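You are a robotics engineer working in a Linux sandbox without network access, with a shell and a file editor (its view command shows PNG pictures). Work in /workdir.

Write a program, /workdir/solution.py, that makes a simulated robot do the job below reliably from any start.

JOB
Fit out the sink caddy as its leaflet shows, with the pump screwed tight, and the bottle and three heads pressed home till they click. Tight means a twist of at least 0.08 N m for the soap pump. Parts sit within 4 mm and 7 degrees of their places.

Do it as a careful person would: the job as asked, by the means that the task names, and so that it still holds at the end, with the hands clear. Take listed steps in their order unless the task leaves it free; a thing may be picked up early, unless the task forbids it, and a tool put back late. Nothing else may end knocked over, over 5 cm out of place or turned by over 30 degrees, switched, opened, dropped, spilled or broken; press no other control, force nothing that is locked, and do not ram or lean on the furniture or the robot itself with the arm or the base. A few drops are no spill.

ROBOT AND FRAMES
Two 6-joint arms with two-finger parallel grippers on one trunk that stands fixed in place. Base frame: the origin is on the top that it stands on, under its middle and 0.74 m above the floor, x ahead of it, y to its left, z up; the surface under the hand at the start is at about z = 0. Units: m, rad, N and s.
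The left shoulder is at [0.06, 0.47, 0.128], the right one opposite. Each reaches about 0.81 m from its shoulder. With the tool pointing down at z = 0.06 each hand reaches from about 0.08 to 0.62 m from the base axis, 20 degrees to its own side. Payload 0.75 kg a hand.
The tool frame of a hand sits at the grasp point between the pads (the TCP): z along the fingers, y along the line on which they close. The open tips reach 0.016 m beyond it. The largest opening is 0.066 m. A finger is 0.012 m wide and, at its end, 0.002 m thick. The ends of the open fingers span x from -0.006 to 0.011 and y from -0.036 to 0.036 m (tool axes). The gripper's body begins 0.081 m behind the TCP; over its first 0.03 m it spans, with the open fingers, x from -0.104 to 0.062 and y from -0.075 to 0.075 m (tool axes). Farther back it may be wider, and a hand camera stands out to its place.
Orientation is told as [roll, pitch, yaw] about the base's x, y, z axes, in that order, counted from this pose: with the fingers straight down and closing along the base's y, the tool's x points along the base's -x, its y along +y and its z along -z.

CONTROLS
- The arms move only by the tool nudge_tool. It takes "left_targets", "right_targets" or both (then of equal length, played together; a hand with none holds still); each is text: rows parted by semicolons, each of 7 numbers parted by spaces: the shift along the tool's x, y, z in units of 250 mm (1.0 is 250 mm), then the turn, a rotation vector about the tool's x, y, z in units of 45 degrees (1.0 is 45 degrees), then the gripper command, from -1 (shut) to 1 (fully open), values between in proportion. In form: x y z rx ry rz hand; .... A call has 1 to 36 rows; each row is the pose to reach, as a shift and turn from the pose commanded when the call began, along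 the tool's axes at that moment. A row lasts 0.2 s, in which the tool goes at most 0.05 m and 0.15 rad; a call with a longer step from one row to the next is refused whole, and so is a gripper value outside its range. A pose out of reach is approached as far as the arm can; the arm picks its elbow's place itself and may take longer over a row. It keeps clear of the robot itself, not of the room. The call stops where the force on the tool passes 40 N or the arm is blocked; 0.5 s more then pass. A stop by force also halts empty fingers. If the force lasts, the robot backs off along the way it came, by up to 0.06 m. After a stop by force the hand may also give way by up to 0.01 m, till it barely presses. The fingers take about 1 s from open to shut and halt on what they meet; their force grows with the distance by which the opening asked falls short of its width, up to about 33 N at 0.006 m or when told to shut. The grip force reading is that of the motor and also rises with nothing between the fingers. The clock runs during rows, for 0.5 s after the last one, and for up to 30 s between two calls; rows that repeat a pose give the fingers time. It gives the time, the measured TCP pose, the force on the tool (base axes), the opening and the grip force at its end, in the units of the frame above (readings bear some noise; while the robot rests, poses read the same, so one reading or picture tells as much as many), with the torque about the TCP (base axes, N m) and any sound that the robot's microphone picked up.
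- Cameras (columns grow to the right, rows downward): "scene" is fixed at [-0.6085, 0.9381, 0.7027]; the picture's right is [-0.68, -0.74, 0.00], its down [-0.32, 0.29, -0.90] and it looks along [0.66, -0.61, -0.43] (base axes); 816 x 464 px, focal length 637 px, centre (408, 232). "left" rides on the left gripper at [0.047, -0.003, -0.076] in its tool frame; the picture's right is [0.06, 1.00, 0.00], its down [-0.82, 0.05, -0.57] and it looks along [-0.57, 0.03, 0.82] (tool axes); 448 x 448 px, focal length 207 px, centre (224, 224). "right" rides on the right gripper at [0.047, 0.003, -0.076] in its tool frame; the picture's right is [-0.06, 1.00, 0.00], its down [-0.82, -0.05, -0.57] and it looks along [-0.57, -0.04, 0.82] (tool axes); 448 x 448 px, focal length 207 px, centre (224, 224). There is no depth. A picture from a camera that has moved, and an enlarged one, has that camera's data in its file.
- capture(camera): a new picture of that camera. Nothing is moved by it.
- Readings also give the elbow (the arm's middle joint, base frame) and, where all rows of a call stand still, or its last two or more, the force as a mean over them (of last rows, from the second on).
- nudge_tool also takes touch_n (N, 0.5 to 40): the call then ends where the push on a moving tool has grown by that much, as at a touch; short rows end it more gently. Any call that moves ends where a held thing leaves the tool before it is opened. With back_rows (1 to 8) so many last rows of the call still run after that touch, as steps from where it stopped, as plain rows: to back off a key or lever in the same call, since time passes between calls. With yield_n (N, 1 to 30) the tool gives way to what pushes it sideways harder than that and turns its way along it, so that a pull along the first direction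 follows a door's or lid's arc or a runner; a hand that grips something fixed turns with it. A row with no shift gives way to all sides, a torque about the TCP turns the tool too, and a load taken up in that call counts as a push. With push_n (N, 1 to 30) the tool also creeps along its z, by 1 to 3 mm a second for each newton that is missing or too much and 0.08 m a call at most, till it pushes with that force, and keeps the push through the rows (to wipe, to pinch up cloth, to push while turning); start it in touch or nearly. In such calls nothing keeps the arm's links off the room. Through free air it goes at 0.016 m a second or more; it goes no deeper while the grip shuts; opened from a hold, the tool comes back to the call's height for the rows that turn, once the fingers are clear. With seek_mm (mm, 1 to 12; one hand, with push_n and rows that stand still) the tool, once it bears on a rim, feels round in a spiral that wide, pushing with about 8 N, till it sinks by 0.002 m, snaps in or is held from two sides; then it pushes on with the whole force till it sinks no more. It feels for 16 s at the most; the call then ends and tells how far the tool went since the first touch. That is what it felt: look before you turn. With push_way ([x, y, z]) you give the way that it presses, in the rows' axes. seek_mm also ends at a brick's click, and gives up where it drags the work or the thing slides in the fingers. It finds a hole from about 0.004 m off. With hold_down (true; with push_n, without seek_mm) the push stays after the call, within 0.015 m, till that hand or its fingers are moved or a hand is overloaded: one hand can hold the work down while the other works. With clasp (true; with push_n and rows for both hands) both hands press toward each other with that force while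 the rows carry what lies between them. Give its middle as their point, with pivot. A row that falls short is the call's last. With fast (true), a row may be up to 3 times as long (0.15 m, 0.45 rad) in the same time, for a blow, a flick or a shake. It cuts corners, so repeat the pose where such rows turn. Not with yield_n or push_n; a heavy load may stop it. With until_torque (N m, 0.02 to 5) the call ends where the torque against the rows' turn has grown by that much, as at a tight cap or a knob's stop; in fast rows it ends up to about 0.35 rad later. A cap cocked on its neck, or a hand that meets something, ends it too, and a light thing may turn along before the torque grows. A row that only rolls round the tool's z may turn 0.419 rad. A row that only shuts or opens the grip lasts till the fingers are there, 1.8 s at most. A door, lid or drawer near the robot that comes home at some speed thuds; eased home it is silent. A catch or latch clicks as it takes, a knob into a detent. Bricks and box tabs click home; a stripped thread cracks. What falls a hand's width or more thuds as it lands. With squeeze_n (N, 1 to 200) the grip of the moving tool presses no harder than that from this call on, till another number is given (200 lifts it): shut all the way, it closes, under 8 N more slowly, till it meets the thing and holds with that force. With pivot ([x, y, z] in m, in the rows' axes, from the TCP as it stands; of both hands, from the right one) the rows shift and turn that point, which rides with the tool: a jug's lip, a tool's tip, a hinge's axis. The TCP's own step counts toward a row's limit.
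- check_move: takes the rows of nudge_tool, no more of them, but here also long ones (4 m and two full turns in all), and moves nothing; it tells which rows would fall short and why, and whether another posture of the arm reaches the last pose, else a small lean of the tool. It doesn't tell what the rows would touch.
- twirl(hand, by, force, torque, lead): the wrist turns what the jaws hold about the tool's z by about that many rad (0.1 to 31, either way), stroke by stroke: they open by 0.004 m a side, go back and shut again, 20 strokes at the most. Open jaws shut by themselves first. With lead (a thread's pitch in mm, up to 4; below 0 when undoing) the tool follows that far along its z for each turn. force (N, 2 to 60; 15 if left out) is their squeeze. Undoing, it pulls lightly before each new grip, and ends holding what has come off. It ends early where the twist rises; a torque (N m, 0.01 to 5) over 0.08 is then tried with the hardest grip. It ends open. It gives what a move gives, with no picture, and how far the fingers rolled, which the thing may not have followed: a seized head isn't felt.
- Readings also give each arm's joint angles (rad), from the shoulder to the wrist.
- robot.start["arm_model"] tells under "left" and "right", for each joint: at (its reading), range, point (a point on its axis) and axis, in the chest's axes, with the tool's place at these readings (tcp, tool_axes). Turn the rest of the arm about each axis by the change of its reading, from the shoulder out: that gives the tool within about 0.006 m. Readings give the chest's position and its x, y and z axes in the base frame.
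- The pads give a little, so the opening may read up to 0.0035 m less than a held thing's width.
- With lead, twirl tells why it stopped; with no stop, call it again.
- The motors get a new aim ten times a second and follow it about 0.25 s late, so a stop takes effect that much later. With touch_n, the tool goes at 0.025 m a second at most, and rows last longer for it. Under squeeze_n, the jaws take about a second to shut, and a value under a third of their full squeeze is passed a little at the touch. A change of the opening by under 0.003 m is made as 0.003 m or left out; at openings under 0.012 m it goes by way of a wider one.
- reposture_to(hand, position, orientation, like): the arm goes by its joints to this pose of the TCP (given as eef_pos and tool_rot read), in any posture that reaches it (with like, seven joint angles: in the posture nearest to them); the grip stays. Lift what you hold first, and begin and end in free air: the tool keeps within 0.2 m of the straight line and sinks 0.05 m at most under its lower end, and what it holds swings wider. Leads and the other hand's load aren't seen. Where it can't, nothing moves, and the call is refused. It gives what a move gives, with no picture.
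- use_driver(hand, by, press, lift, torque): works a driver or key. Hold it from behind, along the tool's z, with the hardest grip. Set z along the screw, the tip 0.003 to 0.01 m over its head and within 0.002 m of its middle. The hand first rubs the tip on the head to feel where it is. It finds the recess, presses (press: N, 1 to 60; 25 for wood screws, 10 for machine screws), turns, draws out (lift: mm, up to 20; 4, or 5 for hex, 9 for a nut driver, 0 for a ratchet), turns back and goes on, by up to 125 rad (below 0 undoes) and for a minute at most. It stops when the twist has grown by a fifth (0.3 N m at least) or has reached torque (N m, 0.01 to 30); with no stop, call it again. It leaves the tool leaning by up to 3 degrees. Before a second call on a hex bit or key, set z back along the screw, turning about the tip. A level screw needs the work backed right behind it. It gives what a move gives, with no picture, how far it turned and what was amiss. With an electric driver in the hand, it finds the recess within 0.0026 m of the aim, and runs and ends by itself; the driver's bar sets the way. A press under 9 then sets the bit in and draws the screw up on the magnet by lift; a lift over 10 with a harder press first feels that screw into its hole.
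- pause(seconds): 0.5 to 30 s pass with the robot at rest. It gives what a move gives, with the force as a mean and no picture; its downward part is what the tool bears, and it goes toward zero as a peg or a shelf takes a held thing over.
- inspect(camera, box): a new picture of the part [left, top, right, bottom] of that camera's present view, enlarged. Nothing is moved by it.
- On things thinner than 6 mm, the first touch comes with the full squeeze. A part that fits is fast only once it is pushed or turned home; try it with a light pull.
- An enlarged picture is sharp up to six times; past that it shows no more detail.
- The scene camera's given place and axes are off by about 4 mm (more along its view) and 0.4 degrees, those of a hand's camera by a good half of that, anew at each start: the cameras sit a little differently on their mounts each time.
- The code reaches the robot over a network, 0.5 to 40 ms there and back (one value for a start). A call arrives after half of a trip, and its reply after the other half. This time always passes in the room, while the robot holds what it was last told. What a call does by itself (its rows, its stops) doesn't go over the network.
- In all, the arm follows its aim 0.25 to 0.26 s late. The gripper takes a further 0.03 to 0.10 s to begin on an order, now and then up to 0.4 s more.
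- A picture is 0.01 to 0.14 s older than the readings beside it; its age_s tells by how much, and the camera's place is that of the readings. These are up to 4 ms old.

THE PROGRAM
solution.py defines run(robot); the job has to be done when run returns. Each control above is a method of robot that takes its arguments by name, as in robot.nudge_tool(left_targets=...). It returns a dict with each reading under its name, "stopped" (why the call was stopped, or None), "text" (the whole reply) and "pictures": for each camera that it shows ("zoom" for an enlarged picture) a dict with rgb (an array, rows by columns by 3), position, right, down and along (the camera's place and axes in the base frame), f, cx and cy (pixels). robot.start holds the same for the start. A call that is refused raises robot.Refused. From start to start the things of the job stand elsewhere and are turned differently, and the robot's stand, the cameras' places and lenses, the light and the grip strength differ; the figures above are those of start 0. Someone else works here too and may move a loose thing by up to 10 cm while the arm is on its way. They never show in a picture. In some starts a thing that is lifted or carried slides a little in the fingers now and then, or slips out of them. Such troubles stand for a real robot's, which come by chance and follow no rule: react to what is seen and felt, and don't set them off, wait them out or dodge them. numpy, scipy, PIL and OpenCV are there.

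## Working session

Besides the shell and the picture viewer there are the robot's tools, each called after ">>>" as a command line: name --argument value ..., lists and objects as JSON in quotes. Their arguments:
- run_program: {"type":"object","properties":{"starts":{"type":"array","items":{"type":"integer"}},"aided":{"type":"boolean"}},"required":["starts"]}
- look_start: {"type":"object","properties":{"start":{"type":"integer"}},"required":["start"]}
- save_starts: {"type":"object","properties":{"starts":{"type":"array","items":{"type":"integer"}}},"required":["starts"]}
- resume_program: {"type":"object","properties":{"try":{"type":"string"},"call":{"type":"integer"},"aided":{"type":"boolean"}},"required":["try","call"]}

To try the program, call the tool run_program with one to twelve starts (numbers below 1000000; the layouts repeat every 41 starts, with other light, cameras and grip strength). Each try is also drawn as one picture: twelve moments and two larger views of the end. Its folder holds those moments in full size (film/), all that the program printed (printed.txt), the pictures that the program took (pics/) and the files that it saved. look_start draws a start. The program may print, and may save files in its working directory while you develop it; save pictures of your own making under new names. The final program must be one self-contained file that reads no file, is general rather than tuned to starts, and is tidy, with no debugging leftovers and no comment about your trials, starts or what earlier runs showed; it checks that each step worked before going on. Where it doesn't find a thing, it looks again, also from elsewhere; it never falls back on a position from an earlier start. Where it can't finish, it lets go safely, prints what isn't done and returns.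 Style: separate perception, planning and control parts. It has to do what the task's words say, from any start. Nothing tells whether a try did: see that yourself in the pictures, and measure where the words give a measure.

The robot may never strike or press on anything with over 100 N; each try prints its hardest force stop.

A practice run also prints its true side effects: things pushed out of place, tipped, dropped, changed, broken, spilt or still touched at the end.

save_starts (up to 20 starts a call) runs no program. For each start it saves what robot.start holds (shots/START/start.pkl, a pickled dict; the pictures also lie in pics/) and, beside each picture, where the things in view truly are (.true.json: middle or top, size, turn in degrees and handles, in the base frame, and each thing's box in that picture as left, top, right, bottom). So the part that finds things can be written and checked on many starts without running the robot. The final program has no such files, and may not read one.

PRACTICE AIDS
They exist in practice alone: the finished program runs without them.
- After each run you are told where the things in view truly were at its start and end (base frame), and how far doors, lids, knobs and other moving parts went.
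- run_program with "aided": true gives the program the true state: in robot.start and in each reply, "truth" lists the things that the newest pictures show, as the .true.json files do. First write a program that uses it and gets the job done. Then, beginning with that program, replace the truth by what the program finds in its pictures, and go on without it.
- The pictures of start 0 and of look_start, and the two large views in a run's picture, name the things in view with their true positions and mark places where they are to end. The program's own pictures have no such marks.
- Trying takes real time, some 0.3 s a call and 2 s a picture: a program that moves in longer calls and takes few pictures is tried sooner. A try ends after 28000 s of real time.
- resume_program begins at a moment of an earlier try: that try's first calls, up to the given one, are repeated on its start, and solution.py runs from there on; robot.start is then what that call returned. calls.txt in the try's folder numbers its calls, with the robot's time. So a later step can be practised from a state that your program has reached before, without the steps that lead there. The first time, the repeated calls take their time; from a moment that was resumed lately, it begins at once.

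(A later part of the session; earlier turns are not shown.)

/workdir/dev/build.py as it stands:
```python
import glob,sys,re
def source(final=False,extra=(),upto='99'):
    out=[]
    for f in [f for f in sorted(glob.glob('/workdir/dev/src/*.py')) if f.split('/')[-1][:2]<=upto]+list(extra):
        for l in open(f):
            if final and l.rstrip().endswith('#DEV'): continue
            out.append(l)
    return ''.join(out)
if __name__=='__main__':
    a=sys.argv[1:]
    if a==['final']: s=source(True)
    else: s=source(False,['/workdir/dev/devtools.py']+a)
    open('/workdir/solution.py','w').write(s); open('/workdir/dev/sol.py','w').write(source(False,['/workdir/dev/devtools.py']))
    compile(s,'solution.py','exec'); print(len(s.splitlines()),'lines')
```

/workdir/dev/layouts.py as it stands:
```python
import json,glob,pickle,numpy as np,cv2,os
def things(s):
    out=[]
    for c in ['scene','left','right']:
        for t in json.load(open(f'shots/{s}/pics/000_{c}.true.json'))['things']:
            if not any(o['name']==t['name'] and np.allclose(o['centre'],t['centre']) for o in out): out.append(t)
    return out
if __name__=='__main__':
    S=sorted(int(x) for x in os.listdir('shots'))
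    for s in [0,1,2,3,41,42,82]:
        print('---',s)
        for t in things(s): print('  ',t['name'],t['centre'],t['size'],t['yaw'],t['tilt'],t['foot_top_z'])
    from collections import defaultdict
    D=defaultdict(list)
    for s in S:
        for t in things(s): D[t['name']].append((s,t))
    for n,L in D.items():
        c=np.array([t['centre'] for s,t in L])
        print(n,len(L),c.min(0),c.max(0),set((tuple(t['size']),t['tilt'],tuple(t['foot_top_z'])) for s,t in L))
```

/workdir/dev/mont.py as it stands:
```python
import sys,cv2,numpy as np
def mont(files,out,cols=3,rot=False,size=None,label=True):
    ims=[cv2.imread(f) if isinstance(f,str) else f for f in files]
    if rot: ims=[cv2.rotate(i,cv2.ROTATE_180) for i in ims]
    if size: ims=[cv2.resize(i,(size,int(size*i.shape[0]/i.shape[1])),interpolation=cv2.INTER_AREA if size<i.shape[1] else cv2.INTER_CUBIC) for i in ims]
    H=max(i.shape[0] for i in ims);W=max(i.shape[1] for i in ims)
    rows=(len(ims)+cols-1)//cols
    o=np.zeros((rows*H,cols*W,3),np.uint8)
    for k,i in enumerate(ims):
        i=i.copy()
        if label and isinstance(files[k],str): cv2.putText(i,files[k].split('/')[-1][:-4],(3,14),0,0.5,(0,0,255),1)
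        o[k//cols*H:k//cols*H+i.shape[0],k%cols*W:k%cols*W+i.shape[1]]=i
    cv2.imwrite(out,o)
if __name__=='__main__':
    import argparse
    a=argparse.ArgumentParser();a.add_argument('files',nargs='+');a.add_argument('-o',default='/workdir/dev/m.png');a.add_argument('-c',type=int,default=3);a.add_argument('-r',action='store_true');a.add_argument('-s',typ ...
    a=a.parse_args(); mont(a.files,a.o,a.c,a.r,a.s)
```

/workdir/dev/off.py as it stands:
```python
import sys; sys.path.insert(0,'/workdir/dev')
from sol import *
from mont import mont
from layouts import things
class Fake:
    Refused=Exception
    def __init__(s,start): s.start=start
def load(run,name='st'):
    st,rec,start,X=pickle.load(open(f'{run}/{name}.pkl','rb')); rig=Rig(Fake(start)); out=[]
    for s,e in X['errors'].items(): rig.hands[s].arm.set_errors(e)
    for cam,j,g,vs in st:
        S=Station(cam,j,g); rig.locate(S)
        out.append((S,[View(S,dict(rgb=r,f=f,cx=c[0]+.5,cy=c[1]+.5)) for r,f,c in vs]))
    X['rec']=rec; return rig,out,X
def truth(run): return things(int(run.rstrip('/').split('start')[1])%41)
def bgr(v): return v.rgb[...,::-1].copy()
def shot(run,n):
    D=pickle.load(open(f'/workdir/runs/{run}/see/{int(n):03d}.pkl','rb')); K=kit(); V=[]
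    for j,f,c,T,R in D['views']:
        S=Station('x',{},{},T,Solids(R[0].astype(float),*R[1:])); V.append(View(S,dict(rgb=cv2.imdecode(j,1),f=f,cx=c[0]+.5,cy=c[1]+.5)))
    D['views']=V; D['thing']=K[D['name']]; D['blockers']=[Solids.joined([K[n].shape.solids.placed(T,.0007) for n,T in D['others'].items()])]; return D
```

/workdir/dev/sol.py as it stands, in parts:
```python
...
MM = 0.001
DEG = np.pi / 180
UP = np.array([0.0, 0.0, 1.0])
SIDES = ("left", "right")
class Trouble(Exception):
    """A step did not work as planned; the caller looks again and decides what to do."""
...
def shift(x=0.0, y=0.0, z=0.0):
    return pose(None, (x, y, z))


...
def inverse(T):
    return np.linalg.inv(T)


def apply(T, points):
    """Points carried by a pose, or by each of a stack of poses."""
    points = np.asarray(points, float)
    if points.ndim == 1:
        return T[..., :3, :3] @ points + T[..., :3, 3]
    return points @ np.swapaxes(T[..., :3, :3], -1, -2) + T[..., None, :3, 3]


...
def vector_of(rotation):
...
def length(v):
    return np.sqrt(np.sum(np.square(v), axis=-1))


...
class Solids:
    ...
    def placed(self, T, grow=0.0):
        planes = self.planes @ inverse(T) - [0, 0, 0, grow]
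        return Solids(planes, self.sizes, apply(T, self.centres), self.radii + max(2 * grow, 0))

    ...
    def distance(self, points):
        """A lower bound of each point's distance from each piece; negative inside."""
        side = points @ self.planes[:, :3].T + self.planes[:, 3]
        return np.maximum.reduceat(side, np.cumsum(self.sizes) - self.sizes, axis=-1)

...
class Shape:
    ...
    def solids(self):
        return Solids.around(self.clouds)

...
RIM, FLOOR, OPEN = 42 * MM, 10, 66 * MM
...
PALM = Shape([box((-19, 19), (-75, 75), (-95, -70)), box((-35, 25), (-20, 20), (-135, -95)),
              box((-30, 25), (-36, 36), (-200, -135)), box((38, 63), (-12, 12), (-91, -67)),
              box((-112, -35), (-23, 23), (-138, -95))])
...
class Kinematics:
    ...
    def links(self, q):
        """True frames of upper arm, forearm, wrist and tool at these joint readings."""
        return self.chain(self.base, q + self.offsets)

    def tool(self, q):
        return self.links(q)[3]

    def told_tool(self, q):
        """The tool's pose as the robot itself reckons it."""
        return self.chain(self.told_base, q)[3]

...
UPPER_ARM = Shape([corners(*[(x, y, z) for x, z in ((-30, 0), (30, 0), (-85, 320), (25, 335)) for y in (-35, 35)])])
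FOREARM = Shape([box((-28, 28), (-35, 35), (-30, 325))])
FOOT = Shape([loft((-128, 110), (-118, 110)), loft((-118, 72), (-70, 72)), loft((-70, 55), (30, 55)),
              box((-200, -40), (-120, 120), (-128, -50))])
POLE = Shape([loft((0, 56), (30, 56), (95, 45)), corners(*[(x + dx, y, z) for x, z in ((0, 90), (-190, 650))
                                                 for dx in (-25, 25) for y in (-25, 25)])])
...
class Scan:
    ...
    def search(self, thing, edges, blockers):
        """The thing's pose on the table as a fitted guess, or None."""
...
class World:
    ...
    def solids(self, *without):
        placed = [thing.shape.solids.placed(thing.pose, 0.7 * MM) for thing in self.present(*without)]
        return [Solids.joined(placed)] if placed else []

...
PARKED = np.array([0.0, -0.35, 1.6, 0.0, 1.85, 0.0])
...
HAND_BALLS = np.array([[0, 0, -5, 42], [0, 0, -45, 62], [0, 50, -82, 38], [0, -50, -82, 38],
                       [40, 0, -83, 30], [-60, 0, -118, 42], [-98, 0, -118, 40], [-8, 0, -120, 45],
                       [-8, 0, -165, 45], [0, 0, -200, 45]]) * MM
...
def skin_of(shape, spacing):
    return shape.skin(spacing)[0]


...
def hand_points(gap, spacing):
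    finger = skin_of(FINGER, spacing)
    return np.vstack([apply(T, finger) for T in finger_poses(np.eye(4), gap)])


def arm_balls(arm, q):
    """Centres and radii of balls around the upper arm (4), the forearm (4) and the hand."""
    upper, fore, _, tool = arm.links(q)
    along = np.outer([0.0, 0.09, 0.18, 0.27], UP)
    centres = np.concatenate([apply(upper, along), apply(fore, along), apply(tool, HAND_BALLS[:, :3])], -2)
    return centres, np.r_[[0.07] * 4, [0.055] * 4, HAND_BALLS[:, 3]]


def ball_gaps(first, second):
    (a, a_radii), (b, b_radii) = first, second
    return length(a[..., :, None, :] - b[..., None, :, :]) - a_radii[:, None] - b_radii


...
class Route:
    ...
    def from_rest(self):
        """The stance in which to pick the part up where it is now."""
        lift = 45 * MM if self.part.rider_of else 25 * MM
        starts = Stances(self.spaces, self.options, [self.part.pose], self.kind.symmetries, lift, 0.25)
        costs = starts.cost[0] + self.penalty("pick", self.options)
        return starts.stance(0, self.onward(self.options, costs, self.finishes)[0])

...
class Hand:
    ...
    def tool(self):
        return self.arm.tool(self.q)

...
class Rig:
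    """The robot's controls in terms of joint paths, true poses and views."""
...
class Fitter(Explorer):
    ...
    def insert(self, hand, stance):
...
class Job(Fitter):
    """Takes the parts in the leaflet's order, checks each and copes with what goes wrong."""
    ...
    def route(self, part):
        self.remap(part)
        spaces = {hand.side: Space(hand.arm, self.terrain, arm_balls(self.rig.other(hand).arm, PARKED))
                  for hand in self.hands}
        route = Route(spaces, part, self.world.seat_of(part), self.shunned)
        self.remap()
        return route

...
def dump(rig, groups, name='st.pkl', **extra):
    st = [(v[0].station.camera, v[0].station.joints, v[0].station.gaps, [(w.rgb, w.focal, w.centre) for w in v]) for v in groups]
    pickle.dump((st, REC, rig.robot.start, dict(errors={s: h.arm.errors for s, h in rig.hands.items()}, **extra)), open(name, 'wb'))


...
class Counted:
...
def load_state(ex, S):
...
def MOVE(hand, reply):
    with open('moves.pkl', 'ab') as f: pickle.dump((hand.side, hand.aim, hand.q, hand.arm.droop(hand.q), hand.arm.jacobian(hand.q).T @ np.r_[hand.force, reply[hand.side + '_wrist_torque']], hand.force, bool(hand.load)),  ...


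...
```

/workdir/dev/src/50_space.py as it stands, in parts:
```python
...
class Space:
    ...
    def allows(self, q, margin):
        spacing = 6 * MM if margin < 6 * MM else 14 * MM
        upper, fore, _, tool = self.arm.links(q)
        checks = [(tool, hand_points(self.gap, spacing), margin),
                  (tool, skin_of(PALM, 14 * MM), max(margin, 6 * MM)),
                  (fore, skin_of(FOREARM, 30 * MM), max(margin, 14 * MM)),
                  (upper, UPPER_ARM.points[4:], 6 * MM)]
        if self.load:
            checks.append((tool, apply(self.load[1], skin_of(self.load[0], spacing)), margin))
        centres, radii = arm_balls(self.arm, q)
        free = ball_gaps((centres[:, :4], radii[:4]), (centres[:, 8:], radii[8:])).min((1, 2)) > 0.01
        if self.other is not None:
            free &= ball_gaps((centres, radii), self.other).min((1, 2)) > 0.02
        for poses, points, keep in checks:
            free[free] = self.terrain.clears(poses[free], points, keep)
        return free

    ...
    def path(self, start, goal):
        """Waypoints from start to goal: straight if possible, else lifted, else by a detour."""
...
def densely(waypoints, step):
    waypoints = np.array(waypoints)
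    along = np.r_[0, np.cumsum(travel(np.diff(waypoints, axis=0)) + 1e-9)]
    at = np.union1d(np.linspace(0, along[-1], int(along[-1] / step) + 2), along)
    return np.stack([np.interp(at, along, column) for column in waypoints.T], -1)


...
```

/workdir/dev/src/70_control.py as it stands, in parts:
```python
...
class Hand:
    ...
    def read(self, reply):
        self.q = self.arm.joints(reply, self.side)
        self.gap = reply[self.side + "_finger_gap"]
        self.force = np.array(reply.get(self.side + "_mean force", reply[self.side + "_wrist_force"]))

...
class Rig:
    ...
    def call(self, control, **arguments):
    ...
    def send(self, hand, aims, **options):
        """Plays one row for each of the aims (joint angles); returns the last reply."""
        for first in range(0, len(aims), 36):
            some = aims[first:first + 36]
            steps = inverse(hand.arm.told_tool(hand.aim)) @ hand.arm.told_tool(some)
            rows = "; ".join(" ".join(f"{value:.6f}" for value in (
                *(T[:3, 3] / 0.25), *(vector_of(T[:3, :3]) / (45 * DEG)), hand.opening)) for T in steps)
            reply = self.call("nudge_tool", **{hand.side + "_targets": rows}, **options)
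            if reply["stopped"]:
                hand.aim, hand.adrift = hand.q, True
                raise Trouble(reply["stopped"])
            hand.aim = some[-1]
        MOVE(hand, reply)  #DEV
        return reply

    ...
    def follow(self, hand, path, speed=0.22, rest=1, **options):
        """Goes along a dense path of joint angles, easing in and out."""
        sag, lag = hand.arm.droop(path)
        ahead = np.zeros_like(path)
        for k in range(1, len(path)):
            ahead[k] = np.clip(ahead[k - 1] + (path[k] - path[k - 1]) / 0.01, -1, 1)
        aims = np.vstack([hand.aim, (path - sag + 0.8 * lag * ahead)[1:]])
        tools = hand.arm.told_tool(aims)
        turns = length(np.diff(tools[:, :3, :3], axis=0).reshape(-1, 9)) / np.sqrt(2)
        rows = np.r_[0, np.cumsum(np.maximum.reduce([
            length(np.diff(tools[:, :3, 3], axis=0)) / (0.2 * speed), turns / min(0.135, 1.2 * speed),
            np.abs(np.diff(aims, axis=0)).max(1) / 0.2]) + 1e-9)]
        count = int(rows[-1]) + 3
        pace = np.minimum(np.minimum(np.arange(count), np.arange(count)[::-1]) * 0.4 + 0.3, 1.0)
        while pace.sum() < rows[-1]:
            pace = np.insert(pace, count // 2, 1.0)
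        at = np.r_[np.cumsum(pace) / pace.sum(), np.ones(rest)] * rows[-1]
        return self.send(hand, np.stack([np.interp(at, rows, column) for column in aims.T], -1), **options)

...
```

```bash
cd /workdir && cat > dev/t32.py <<'E'
from off import *
import collections
out,start,aims=pickle.load(open('/workdir/runs/032_start0/probe.pkl','rb'))
rig=Rig(Fake(start)); C=collections.Counter(); B=[]; OK=[]; J=[]
for side,qs,txt in out:
    m=re.search(r"\(row (\d+): ([^;]*);",txt); C[m.group(2) if m else txt[:40]]+=1
    k=int(m.group(1))-1 if m else 36
    OK+= [(side,q) for q in qs[:max(k-1,0)][::-1][:12:2]]
    if m and 'body' in m.group(2): B.append((side,qs[k]))
    elif m: J.append((m.group(2)[:8],qs[k-1].round(2),qs[k].round(2)))
print(C)
for j in J[:25]: print(*j)
def feats(side,q):
    arm=rig.hands[side].arm; up,fo,wr,tool=arm.links(q); o=rig.hands[SIDES[1-SIDES.index(side)]].arm
    palm=apply(tool,skin_of(PALM,.008)); fing=apply(tool,hand_points(OPEN,.006)); fore=apply(fo,skin_of(FOREARM,.015)); fore=fore[length(fore-fo[:3,3])>.15]
    F=FOOT.solids.placed(arm.base); U=UPPER_ARM.solids.placed(up); P=POLE.solids
    c,r=arm_balls(arm,q)
    return np.array([F.distance(palm).min(),F.distance(fing).min(),F.distance(fore).min(),U.distance(palm).min(),U.distance(fing).min(),P.distance(np.vstack([palm,fing,fore])).min(),ball_gaps((c[:4],r[:4]),(c[8:],r[8:])).min(),ball_gaps((c,r),arm_balls(o,PARKED)).min(),length(wr[:3,3]-arm.shoulder),palm[:,2].min()])*1e3
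np.set_printoptions(precision=0)
print('palm-foot fing-foot fore-foot palm-upper fing-upper pole balls other wristdist palmz')
FB=np.array([feats(*b) for b in B]); FO=np.array([feats(*b) for b in OK])
for b,f in list(zip(B,FB))[:60]: print(b[0][0],' '.join('%5.2f'%x for x in b[1]),f)
print('ok min',np.percentile(FO,[0,0.2,1,3],axis=0))
pickle.dump((B,OK,FB,FO),open('/tmp/f.pkl','wb'))
E
cd dev && python3 t32.py
```

```text
Counter({'every row is in reach': 604, "the arm would meet the robot's body": 185, 'joint 6 at its end (1 is at the shoulder)': 86, "the arm can't take that pose from this posture": 9, 'joint 4 at its end (1 is at the shoulder)': 7, 'the arm is stretched': 5, 'joint 5 at its end (1 is at the shoulder)': 4})
joint 4  [ 1.78 -0.27  2.69 -1.72  0.4   0.24] [ 1.82 -0.27  2.71 -1.75  0.38  0.24]
the arm  [ 1.07  0.26  1.58 -1.26  1.03 -1.49] [ 1.1   0.28  1.58 -1.3   1.01 -1.54]
joint 6  [-0.57 -0.47  2.23  1.08  1.32  2.21] [-0.58 -0.47  2.24  1.1   1.31  2.26]
joint 6  [ 0.94 -0.14  2.2  -0.88  1.18 -1.72] [ 0.98 -0.13  2.23 -0.92  1.16 -1.79]
joint 6  [-0.31 -0.27  2.6   1.36  1.24  1.96] [-0.32 -0.27  2.63  1.39  1.22  2.01]
joint 6  [ 0.35 -0.6   2.4   0.67  1.99 -2.7 ] [ 0.36 -0.61  2.41  0.68  2.   -2.75]
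joint 6  [ 1.55  0.2   1.88 -1.24  1.6  -1.23] [ 1.58  0.21  1.88 -1.26  1.59 -1.25]
joint 6  [-1.61  0.43  2.3   0.79  1.47  0.9 ] [-1.64  0.45  2.32  0.8   1.46  0.92]
joint 6  [-0.99 -0.58  2.07  0.31  1.03  2.04] [-1.01 -0.58  2.08  0.31  1.02  2.08]
joint 6  [-1.29 -0.52  2.48  0.26  1.04  1.72] [-1.32 -0.52  2.51  0.27  1.02  1.77]
joint 4  [0.14 0.21 2.7  1.59 1.35 1.75] [0.14 0.22 2.72 1.63 1.34 1.78]
joint 6  [-0.04 -0.14  2.29  0.48  0.73  2.74] [-0.04 -0.14  2.3   0.49  0.71  2.79]
joint 6  [ 0.42 -0.22  2.54 -1.35  1.04 -1.77] [ 0.43 -0.22  2.56 -1.38  1.02 -1.81]
joint 4  [-0.12 -0.22  2.8  -1.5   1.35 -2.11] [-0.12 -0.21  2.82 -1.53  1.34 -2.15]
the arm  [ 1.22  0.54  1.24 -1.16  1.13 -1.5 ] [ 1.25  0.56  1.23 -1.19  1.11 -1.54]
joint 4  [-0.22  0.08  2.63 -1.54  1.32 -2.04] [-0.23  0.09  2.66 -1.57  1.31 -2.08]
joint 6  [-0.29  0.02  2.19  1.33  1.35  2.15] [-0.29  0.03  2.2   1.36  1.34  2.21]
joint 6  [-1.41  0.08  2.39  0.88  1.64  1.25] [-1.44  0.09  2.4   0.9   1.64  1.27]
joint 6  [ 0.82  0.03  2.35 -0.8   1.51 -1.84] [ 0.84  0.04  2.38 -0.82  1.49 -1.9 ]
joint 6  [-1.49 -0.46  2.52  0.2   1.03  1.55] [-1.52 -0.46  2.54  0.21  1.01  1.59]
joint 6  [ 1.17  0.45  1.66 -0.31  1.92 -1.85] [ 1.21  0.48  1.66 -0.32  1.92 -1.9 ]
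joint 6  [ 0.73  0.47  1.81 -0.33  1.82 -2.22] [ 0.75  0.49  1.82 -0.34  1.82 -2.28]
joint 6  [ 1.38 -0.09  2.36 -0.3   0.68 -1.53] [ 1.41 -0.09  2.38 -0.31  0.65 -1.56]
joint 6  [ 0.94 -0.31  2.32  1.04  1.47 -2.5 ] [ 0.96 -0.31  2.33  1.06  1.46 -2.56]
joint 6  [ 0.51 -0.12  2.53  1.21  1.34  2.85] [ 0.52 -0.11  2.54  1.23  1.33  2.9 ]
palm-foot fing-foot fore-foot palm-upper fing-upper pole balls other wristdist palmz
l  0.90  0.06  2.32  0.09  1.53  0.96 [ 88.  41. 123. 100.  93. 198.  50. 615. 296.  68.]
l -1.31  0.02  2.52  0.45  1.26  0.82 [ 40.  16.  90.  71.  73. 501.  28. 800. 241.  26.]
r  1.08 -0.48  2.58 -0.27  1.34  0.26 [ 23.  38.  95.  53.  60. 218.   5. 650. 225. 125.]
l -0.83 -0.37  2.46 -0.28  1.94 -1.61 [ 50.  17. 118.  54.   8. 460. -25. 765. 258. 143.]
l  1.14 -0.14  2.42 -0.31  1.43 -1.91 [ 58.  55. 114.  88.  81. 173.  43. 612. 269.  89.]
r  1.35  0.11  2.33  0.18  1.79 -1.86 [ 57.  12. 119.  81.  50. 122.  12. 551. 293.  65.]
r -0.53  0.18  2.60 -0.58  1.34 -2.32 [ 11.  -1.  92.  26.  71. 453. -17. 800. 220.   3.]
l  0.82 -0.25  2.67  0.45  1.31  2.13 [ -9.  -0.  73.  11.  39. 249. -27. 677. 198.  60.]
r -0.69 -0.32  2.44 -0.20  1.92 -1.30 [ 52.   7. 116.  57.   6. 458. -29. 778. 264. 140.]
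l  0.02 -0.43  2.45  0.19  1.98 -0.94 [ 49.  -2. 120.  61.  10. 318. -36. 738. 261. 156.]
r -1.29  0.00  2.36  0.03  1.87  1.08 [ 66.  10. 121.  72.  32. 490. -12. 800. 285.  91.]
r  1.06 -0.19  2.66 -0.61  0.94  2.50 [ 31.  23.  72.  64.  73. 231.  27. 668. 201.  51.]
l  0.55 -0.31  2.47 -0.04  1.49 -0.14 [ 39.  32. 108.  71.  63. 268.   8. 710. 256. 119.]
r  1.55  0.23  1.76  0.46  1.05 -0.80 [238. 247. 198. 237. 290. -17. 187. 342. 429. 140.]
r  0.06 -0.15  2.51 -0.29  1.57 -1.74 [ 36.  25. 100.  52.  26. 344.  -3. 763. 244.  77.]
l -1.24  0.08  2.36 -0.15  1.51 -1.81 [ 52.  27. 114.  89.  80. 519.  40. 800. 284.  48.]
r  0.95 -0.50  2.62  0.63  1.89  0.62 [ 25.   4.  89.  19.  10. 254. -22. 675. 213. 114.]
r -1.76 -0.26  2.78  0.97  1.41 -0.73 [ 31.  38.  52.  32.  48. 486.  14. 783. 167.  63.]
l -1.04 -0.25  2.46  0.22  1.39  2.02 [ 60.  46. 112.  80.  71. 500.  31. 788. 259. 106.]
l  0.57 -0.11  2.38  0.19  1.69 -0.23 [ 61.  31. 119.  82.  67. 240.  12. 679. 280.  88.]
r -0.83 -0.58  2.48 -0.09  1.87 -2.03 [ 47.  -0. 126.  52.  -1. 425. -46. 725. 252. 165.]
l -0.01  0.03  2.67  0.69  1.20  2.18 [ -4.  14.  75.  16.  70. 292. -35. 725. 200.  13.]
r  0.62 -0.24  2.50 -0.26  1.81 -0.41 [ 33. -14. 102.  52.   4. 268. -30. 700. 247.  88.]
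l -1.15 -0.35  2.76  0.47  0.59 -1.53 [ 35.  27.  61.  60.  74. 464.  35. 762. 171.  60.]
l  1.30  0.24  2.44 -0.51  1.55  1.82 [ 38.  38.  92.  71.  60. 148.  33. 576. 262.  15.]
r  0.66 -0.23  2.49  0.34  1.61  0.38 [ 38.  21. 101.  63.  33. 248.   1. 667. 248.  88.]
r  1.59  0.22  1.93 -1.25  0.61 -0.53 [221. 284. 181. 243. 335.  -9. 181. 346. 393. 114.]
r -1.13 -0.26  2.81  1.28  1.41  0.76 [ 32.  70.  47.  54.  76. 435.  29. 785. 158.  44.]
l -0.88  0.11  2.51  0.75  1.35  1.75 [ 34.  69. 100.  74.  88. 437.  28. 800. 245.  26.]
l  1.80 -0.03  2.09 -2.09  0.42  2.22 [184. 299. 158. 242. 355. -20. 171. 335. 354. 193.]
l -0.06 -0.20  2.49  0.20  1.76 -0.64 [ 32.   7. 103.  53.  25. 352. -30. 790. 248.  99.]
r  0.43 -0.43  2.76  0.48  1.09  2.05 [-18.  23.  57.   4.  36. 285. -41. 707. 173.  70.]
l -0.36 -0.04  2.46  0.19  1.38  1.98 [ 64.  26. 103.  78.  69. 418.  29. 800. 257.  55.]
r  0.17 -0.05  2.53  0.49  1.78  2.74 [ 40.  22.  95.  34.  26. 296. -14. 725. 238.  87.]
r -1.29 -0.34  2.55 -0.11  1.20 -1.71 [ 33.  25.  95.  60.  64. 498.  14. 763. 231. 104.]
l  1.90 -0.01  1.52 -0.46  1.49 -0.12 [217. 211. 251. 239. 283. -13. 193. 393. 477. 295.]
l  0.96 -0.38  2.43  0.13  2.03 -1.37 [ 51.   3. 121.  59.   0. 220. -35. 637. 267. 154.]
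r -1.55 -0.18  2.53 -0.46  1.51 -1.16 [ 30.   1.  95.  52.  39. 485.  14. 800. 239.  79.]
r  0.01 -0.19  2.48 -0.21  1.48 -1.41 [ 36.  24. 103.  61.  43. 344.   9. 768. 251.  88.]
r  1.07 -0.15  2.45  0.28  1.55  0.92 [ 42.  26. 109.  65.  47. 188.  15. 629. 260.  85.]
r  0.28 -0.37  2.65  0.44  1.02  1.14 [ 38.  28.  83.  54.  63. 296.  12. 722. 206.  95.]
r -1.18 -0.42  2.64  0.13  1.04 -2.38 [ 36.  21.  81.  44.  57. 468.  15. 744. 207. 104.]
r  0.00 -0.48  2.60 -0.51  1.71 -0.25 [  6.  -2.  90.  31.  10. 409. -16. 800. 218. 110.]
l  0.86 -0.45  2.53  0.18  1.78  0.40 [ 31. -26. 104.  46.   1. 254. -44. 687. 238. 123.]
l  0.11  0.34  2.46 -0.28  1.35  0.06 [ 28.  -5. 112.  87.  99. 378.  40. 775. 258. -44.]
l -1.17  0.22  2.38 -0.13  1.40 -0.46 [ 46.   6. 105. 105. 101. 506.  48. 800. 279.  -3.]
l -1.67 -0.55  2.63 -0.63  2.09  1.47 [ 24.  27.  91.  20.  10. 398. -28. 708. 209. 151.]
l  1.33  0.56  1.54  1.28  0.92 -2.61 [300. 360. 194. 219. 325.   8. 195. 261. 475.  79.]
r -1.03  0.11  2.38  0.27  1.54 -0.60 [ 68.  18. 115.  92.  83. 490.  35. 800. 278.  42.]
l  0.51 -0.41  2.81 -0.42  0.50  2.97 [ 14.  27.  46.  15.  89. 322.  -9. 754. 157.  57.]
r  1.21  0.01  2.37  0.06  1.48 -1.89 [ 70.  32. 118.  89.  81. 145.  40. 581. 283.  63.]
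r -1.17 -0.28  2.48  0.32  1.53 -0.53 [ 39.  41. 107.  67.  57. 491.  11. 779. 251. 111.]
r  1.25 -0.27  2.45 -0.08  1.89  1.85 [ 48.  -2. 112.  54.   4. 187. -40. 619. 261. 123.]
l -0.35  0.05  2.77  1.13  1.35  0.70 [  1.  43.  60.  38.  59. 293.  18. 719. 169.  -2.]
l  0.59 -0.32  2.55 -0.49  1.93 -0.03 [ 17.  -0.  95.  42.   7. 284. -15. 715. 233. 102.]
l -0.57  0.21  2.54 -0.79  1.40 -1.39 [ 15.  43. 100.  68.  72. 478.  42. 800. 234.  12.]
l -0.67 -0.10  2.45 -0.33  1.48 -0.00 [ 61.  34. 107.  79.  77. 492.  28. 800. 260.  67.]
r -0.54 -0.26  2.49 -0.20  1.55  1.31 [ 36.  21. 106.  55.  32. 460.  -1. 792. 249. 100.]
l  1.38 -0.47  2.66  0.58  1.67  0.68 [ -0.  -3.  77.  11.   7. 245. -26. 670. 200.  94.]
l  0.80  0.22  2.39 -0.14  1.38 -0.24 [ 61.   0. 122. 102. 109. 205.  50. 650. 277.  -5.]
ok min [[ -3. -21.  29.   5.   3.  -2. -42. 255. 136. -65.]
 [  4.  -6.  44.  19.  11.  21. -30. 295. 152. -36.]
 [ 18.   6.  57.  31.  18.  54. -19. 344. 173. -12.]
 [ 31.  19.  71.  47.  32.  85.  -5. 406. 194.  19.]]
```

```bash
cd /workdir && cat > dev/t33.py <<'E'
from off import *
from scipy.optimize import minimize
out,start,aims=pickle.load(open('/workdir/runs/032_start0/probe.pkl','rb')); rig=Rig(Fake(start))
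B,OK,FB,FO=pickle.load(open('/tmp/f.pkl','rb'))
def T(L): return np.array([inverse(shift(*rig.hands[s].arm.shoulder))@rig.hands[s].arm.tool(q) for s,q in L])
kb=FB[:,5]>40; TB=T(B)[kb]; TO=T(OK); QB=np.array([q for s,q in B])[kb]; QO=np.array([q for s,q in OK])
print('pole boundary',np.sort(FB[~kb,5]).round(), 'ok',np.sort(FO[:,5])[:20].round())
def gap(Ts,p):
    P=p[:18].reshape(6,3); R=p[18:24]
    pts=np.vstack([P,P*[1,-1,1]]); R=np.r_[R,R]
    c=apply(Ts,pts*MM)/MM
    rad=length(c[...,:2]); g=[]
    for r,top in ((p[24],p[25]),(p[26],p[27])):
        g.append(np.hypot(np.maximum(rad-r,0),np.maximum(c[...,2]-top,0))-R)
    return np.concatenate(g,1)
p0=np.array([0,33,10, 0,50,-82, 0,40,-45, 45,0,-80, -98,0,-118, 0,0,-150, 20,40,35,30,40,45, 55,30, 100,-100.])
def loss(p):
    b=gap(TB,p).min(1); o=gap(TO,p).min(1)
    return np.sum(np.log1p((np.maximum(b,0)/3)**2)+0.5*np.log1p((np.maximum(-b-8,0)/4)**2))+np.sum(np.log1p((np.maximum(-o,0)/3)**2))+1e-3*np.sum((p-p0)**2)
r=minimize(loss,p0,method='Powell',options=dict(maxiter=12)); p=r.x; np.set_printoptions(precision=0); print(r.fun,p[:18].reshape(6,3),p[18:])
print('B',np.percentile(gap(TB,p).min(1),[0,5,25,50,75,90,95,99,100]),np.bincount(gap(TB,p).argmin(1)%6+6*(gap(TB,p).argmin(1)//12)));print('OK',np.percentile(gap(TO,p).min(1),[0,.2,1,2,5,10]))
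# conservative simple rules
for name,fb,fo in (('balls',FB[kb,6],FO[:,6]),('wrist',FB[kb,8],FO[:,8])): print(name,np.percentile(fb,[50,90,97,100]),[np.mean(fo<t).round(3)*100 for t in np.percentile(fb,[50,90,97,100])])
fb=gap(TB,p).min(1); fo=gap(TO,p).min(1); print([np.mean(fo<t).round(3)*100 for t in np.percentile(fb,[50,90,97,100])])
pickle.dump(p,open('/tmp/p.pkl','wb'))
E
cd dev && time python3 t33.py
```

```text
pole boundary [-20. -17. -13. -13.  -9.  -6.   8.] ok [-2. -0.  3.  5.  6. 12. 15. 15. 18. 20. 20. 21. 21. 22. 23. 23. 23. 26. 27. 27.]
58.75539531071918 [[   5.   66.   74.]
 [   8.   20.  -99.]
 [  -2.   20.  -77.]
 [  19.    0.  -81.]
 [ -67.   -0. -106.]
 [   4.   -0. -148.]] [  0.  37.  34.  27.  28.  37.  68.  44. 127. -50.]
B [-26. -10.  -0.  -0.  -0.   1.   4.  24.  30.] [65  5  7  0  5  0 53  6 18  1 17  1]
OK [-18.  -0.  -0.  -0.  -0.  -0.]
balls [ 6. 40. 48. 69.] [np.float64(5.4), np.float64(17.8), np.float64(22.1), np.float64(34.2)]
wrist [240. 277. 295. 314.] [np.float64(15.7), np.float64(37.5), np.float64(50.3), np.float64(63.9)]
[np.float64(0.2), np.float64(12.9), np.float64(16.3), np.float64(25.900000000000002)]
real	0m26.566s
user	0m21.092s
sys	0m4.329s
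```

```bash
cd /workdir && cat > dev/t33.py <<'E'
from off import *
from scipy.optimize import minimize
out,start,aims=pickle.load(open('/workdir/runs/032_start0/probe.pkl','rb')); rig=Rig(Fake(start))
B,OK,FB,FO=pickle.load(open('/tmp/f.pkl','rb'))
def T(L): return np.array([inverse(shift(*rig.hands[s].arm.shoulder))@rig.hands[s].arm.tool(q) for s,q in L])
kb=FB[:,5]>40; TB=T(B)[kb]; TO=T(OK)
TO=TO[length(TO[:,:2,3])<0.3]
def gap(Ts,p):
    c=apply(Ts,HAND_BALLS[:,:3])/MM; rad=length(c[...,:2])
    return np.concatenate([np.hypot(rad,c[...,2]-z)-r-HAND_BALLS[:,3]/MM-p[6:16] for z,r in p[:6].reshape(3,2)],1)
p0=np.r_[0,70,-60,100,-110,120,np.zeros(10)]
for free in (6,16):
    def loss(x):
        p=np.r_[x,p0[free:]]; b=gap(TB,p).min(1); o=gap(TO,p).min(1)
        return 3*np.sum(np.logaddexp(0,b/4))+np.sum(np.logaddexp(0,-o/4))+1e-3*np.sum((p-p0)**2)
    r=minimize(loss,p0[:free],method='Powell',options=dict(maxiter=12)); p=np.r_[r.x,p0[free:]]; np.set_printoptions(precision=0); print(r.fun,p)
    fb=gap(TB,p).min(1); fo=gap(TO,p).min(1)
    print('B',np.percentile(fb,[0,5,25,50,75,90,95,99,100]),np.bincount(gap(TB,p).argmin(1)));print('OK',np.percentile(fo,[0,.2,1,2,5,10,20]),len(fo))
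E
cd dev && time python3 t33.py
```

```text
631.8469659286118 [  25.   42.  -85.   87. -124.  119.    0.    0.    0.    0.    0.    0.    0.    0.    0.    0.]
B [-48. -29. -18.  -8.  -0.   8.  10.  20.  31.] [14 10  2  4  0  0  4  0  0  0  2  0  0  0  0  0  0  0  0  0 83 25  7  7  1  0 18  0  0  1]
OK [-32. -18. -11.  -5.   3.  12.  26.] 3329
576.6579024076914 [  14.   54.  -97.  101. -118.  127.  -13.   -9.   -0.   -1.   -5.   -4.  -16.    0.    1.   -5.]
B [-42. -29. -16.  -8.  -2.   6.  10.  20.  32.] [14 11  4  5  0  1  0  0  0  0  0  0  0  0  0  0  0  0  0  0 74 29  9 14  1  0 15  0  1]
OK [-27. -19.  -9.  -5.   4.  12.  27.] 3329
real	0m12.038s
user	0m9.728s
sys	0m1.572s
```

```bash
cd /workdir && cat > dev/sub.py <<'E'
def sub(f,a,b,n=1):
    p='/workdir/dev/'+(f if f.startswith('dev') else 'src/'+f); s=open(p).read(); assert s.count(a)>=1,(f,a); s=s.replace(a,b) if n==0 else s.replace(a,b,n); open(p,'w').write(s)
def between(f,a,b,new):
    p='/workdir/dev/src/'+f; s=open(p).read(); i=s.index(a); j=s.index(b,i) if b else len(s); open(p,'w').write(s[:i]+new+s[j:])
E
python3 - <<'E'
import sys; sys.path.insert(0,'dev')
from sub import *
between('70_control.py','        for first in range(0, len(aims), 36):','        MOVE(hand','''        while len(aims):
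            steps = inverse(hand.arm.told_tool(hand.aim)) @ hand.arm.told_tool(aims[:36])
            turns = np.array([vector_of(T[:3, :3]) for T in steps])
            count = 1 + np.argmax(np.r_[length(turns[:-1]) > 2.4, True])
            rows = "; ".join(" ".join(f"{value:.6f}" for value in (*(T[:3, 3] / 0.25), *(turn / (45 * DEG)), hand.opening))
                             for T, turn in zip(steps[:count], turns))
            reply = self.call("nudge_tool", **{hand.side + "_targets": rows}, **options)
            if reply["stopped"] or any("out of reach" in key for key in reply):
                hand.aim, hand.adrift = hand.q, True
                raise Trouble(reply["stopped"] or "the arm fell short of a pose")
            hand.aim, aims = aims[count - 1], aims[count:]
''')
sub('70_control.py','aims = np.vstack([hand.aim, (path - sag + 0.8 * lag * ahead)[1:]])','aims = densely([hand.aim, *(path - sag + 0.8 * lag * ahead)[1:]], 0.05)')
sub('50_space.py','''        free = ball_gaps((centres[:, :4], radii[:4]), (centres[:, 8:], radii[8:])).min((1, 2)) > 0.01
''','''        free = ball_gaps((centres[:, :4], radii[:4]), (centres[:, 8:], radii[8:])).min((1, 2)) > 0.01
        free &= np.min(length(centres[:, 8:] - apply(self.arm.base, -0.12 * UP)) - radii[8:], 1) > 0.132
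''')
E
python3 dev/build.py; python3 - <<'E'
import sys; sys.path.insert(0,'/workdir/dev')
from off import *
S=pickle.load(open('/workdir/runs/031_start0/cp_629.pkl','rb'))
job=Job(Counted(Fake(S['start']))); load_state(job,S)
part=job.world.things['cup head']; st=job.route(part).from_rest(); arm=job.rig.hands['right'].arm
print(st.tool.round(3), st.cost)
E
echo runs/031_start0/cp_629.pkl > dev/resume.txt
```

```text
2472 linesTraceback (most recent call last):
  File "<stdin>", line 5, in <module>
  File "/workdir/dev/sol.py", line 1514, in from_rest
    return starts.stance(0, self.onward(self.options, costs, self.finishes)[0])
                            ~~~~~~~~~~~^^^^^^^^^^^^^^^^^^^^^^^^^^^^^^^^^^^^
  File "/workdir/dev/sol.py", line 1557, in onward
    raise Trouble(f"no way was found to bring the {self.part.name} to its place")
sol.Trouble: no way was found to bring the cup head to its place
```

>>> resume_program --try "031_start0" --call 629

```text
start 0: the program ran to its end; ended at 1161 s after 194 calls; force stops 0; side effects: none; picture: runs/033_start0/film.png
truly, at the start (base frame, m): sink caddy middle [0.373, 0.043, 0.021], turned -85.0 degrees; caddy divider middle [0.391, 0.422, 0.032], turned -98.0 degrees; caddy divider middle [0.385, 0.378, 0.032], turned -98.0 degrees; washing-up pad middle [0.208, 0.243, 0.013], turned -88.0 degrees; washing-up pad middle [0.08, 0.143, 0.013], turned -88.0 degrees; washing-up pad middle [0.239, 0.026, 0.013], turned 166.0 degrees; dish brush handle middle [0.36, -0.154, 0.054], turned -66.0 degrees; cup brush handle middle [0.287, -0.175, 0.064], turned -64.0 degrees; dish soap bottle middle [0.212, 0.497, 0.027], turned 81.0 degrees; soap pump middle [0.276, 0.289, 0.017], turned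 -80.0 degrees; pump head middle [0.106, 0.269, 0.011], turned 79.0 degrees; dish brush head middle [0.368, -0.226, 0.022], turned -173.0 degrees; cup brush head middle [0.237, -0.346, 0.02], turned -19.0 degrees; caddy leaflet middle [0.559, 0.087, 0.133], turned -88.0 degrees; packing block middle [0.385, 0.378, 0.034], turned -98.0 degrees
truly, at the end (base frame, m): sink caddy middle [0.369, 0.045, 0.021], turned -83.0 degrees; caddy divider middle [0.369, 0.049, 0.038], turned -83.0 degrees; caddy divider middle [0.365, 0.084, 0.038], turned -83.0 degrees; washing-up pad middle [0.208, 0.243, 0.013], turned -88.0 degrees; washing-up pad middle [0.08, 0.143, 0.013], turned -88.0 degrees; washing-up pad middle [0.239, 0.026, 0.013], turned 166.0 degrees; dish brush handle middle [0.377, -0.016, 0.064], turned -159.0 degrees; cup brush handle middle [0.383, -0.072, 0.074], turned -108.0 degrees; dish soap bottle middle [0.357, 0.156, 0.058], turned -173.0 degrees; dish brush head middle [0.376, -0.016, 0.127], turned -168.0 degrees; cup brush head middle [0.237, -0.346, 0.02], turned -19.0 degrees; packing block middle [0.385, 0.379, 0.034], turned -98.0 degrees
Trying again: no way was found to bring the cup head to its place.
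Trying again: no way was found to bring the cup head to its place.
Trying again: no way was found to bring the cup head to its place.
Trying again: no way was found to bring the cup head to its place.
Giving up: the cup head could not be fitted.
Not done: cup head, blue pad, yellow pad, red pad.
```

```bash
cd /workdir && cat dev/t20.py; cat dev/layouts.py; ls dev; grep -n "def for_turning" -B3 dev/src/55_regrasp.py
```

```text
from off import *
import io,contextlib
def sim(s,verbose=False):
    start=pickle.load(open(f'shots/{s}/start.pkl','rb')); rig=Rig(Fake(start)); P=true_poses(things(s)); K=kit(); rng=np.random.default_rng(s)
    for n,T in P.items():
        if n in('pump','bottle','cup head') and rng.random()<.5: c=apply(T,K[n].shape.centre); T=shift(*c)@spin(2,np.pi)@shift(*-c)@T
        K[n].pose=T
    if 'caddy' not in P: return print(s,'no caddy')
    fx=[(POLE,np.eye(4))]+[(FOOT,h.arm.base) for h in rig.hands.values()]; out=[]; t0=time.time()
    for p in list(K.values())[3:]:
        seat=p.parent.pose@p.seat
        if p.name=='pump head': seat[:3,:3]=K['caddy'].pose[:3,:3]
        if p.pose is None: p.pose=seat; out.append('?'); continue
        if 'divider' in p.name: p.rider_of=K['block']
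        terrain=Terrain(fx+[(t.shape,t.pose) for t in K.values() if t is not p and t.pose is not None])
        spaces={sd:Space(h.arm,terrain,arm_balls(rig.other(h).arm,PARKED)) for sd,h in rig.hands.items()}; txt=''
        lean=lambda st:'%s%d'%(st.side[0],np.degrees(np.arccos(min(1,-st.tool[2,2]))))+("'" if st.upward else '')+('!' if st.cost>1.3 else '')
        try:
          with contextlib.redirect_stdout(io.StringIO()):
            R=Route(spaces,p,seat,{}); held=None
            for k in range(6):
                if held is None: st=R.from_rest(); txt+=lean(st); held=(st.side,st.hold)
                what,st=R.from_hand(*held)
                if what=='seat': txt+='>'+lean(st); break
                if what=='table': txt+='>'+lean(st)+'_'; p.pose=st.place; held=None; p.rider_of=None
                else: txt+='>'+lean(st[0])+'='+lean(st[1]); held=(st[1].side,st[1].hold)
        except Trouble as e: txt+='FAIL'
        p.pose=seat; out.append(txt)
    print(s,'%.0fs'%(time.time()-t0),' | '.join(out),flush=True)
for s in map(int,sys.argv[1:]): sim(s)
import json,glob,pickle,numpy as np,cv2,os
def things(s):
    out=[]
    for c in ['scene','left','right']:
        for t in json.load(open(f'shots/{s}/pics/000_{c}.true.json'))['things']:
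            if not any(o['name']==t['name'] and np.allclose(o['centre'],t['centre']) for o in out): out.append(t)
    return out
if __name__=='__main__':
    S=sorted(int(x) for x in os.listdir('shots'))
    for s in [0,1,2,3,41,42,82]:
        print('---',s)
        for t in things(s): print('  ',t['name'],t['centre'],t['size'],t['yaw'],t['tilt'],t['foot_top_z'])
    from collections import defaultdict
    D=defaultdict(list)
    for s in S:
        for t in things(s): D[t['name']].append((s,t))
    for n,L in D.items():
        c=np.array([t['centre'] for s,t in L])
        print(n,len(L),c.min(0),c.max(0),set((tuple(t['size']),t['tilt'],tuple(t['foot_top_z'])) for s,t in L))
__pycache__
base0.py
build.py
devtools.py
geo0.py
layouts.py
leaf.py
m.png
meas.py
mont.py
off.py
plan.py
plan0.png
plan1.png
resume.txt
see.py
sol.py
src
st0.pkl
st4.pkl
st9.pkl
sub.py
t1.py
t10.py
t11.py
t12.py
t13.py
t14.py
t15.py
t16.py
t17.py
t2.py
t20.py
t21.py
t22.py
t23.py
t24.py
t25.py
t3.py
t30.py
t31.py
t32.py
t33.py
t4.py
t5.py
t6.py
t7.py
t8.py
x1.py
x2.py
x3.py
x4.py
x5.py
x6.py
x7.py
122-        options = [(side, hold)]
123-        return self.onward(options, np.zeros(1), self.at_seat(options))[1:]
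124-
125:    def for_turning(self):
```

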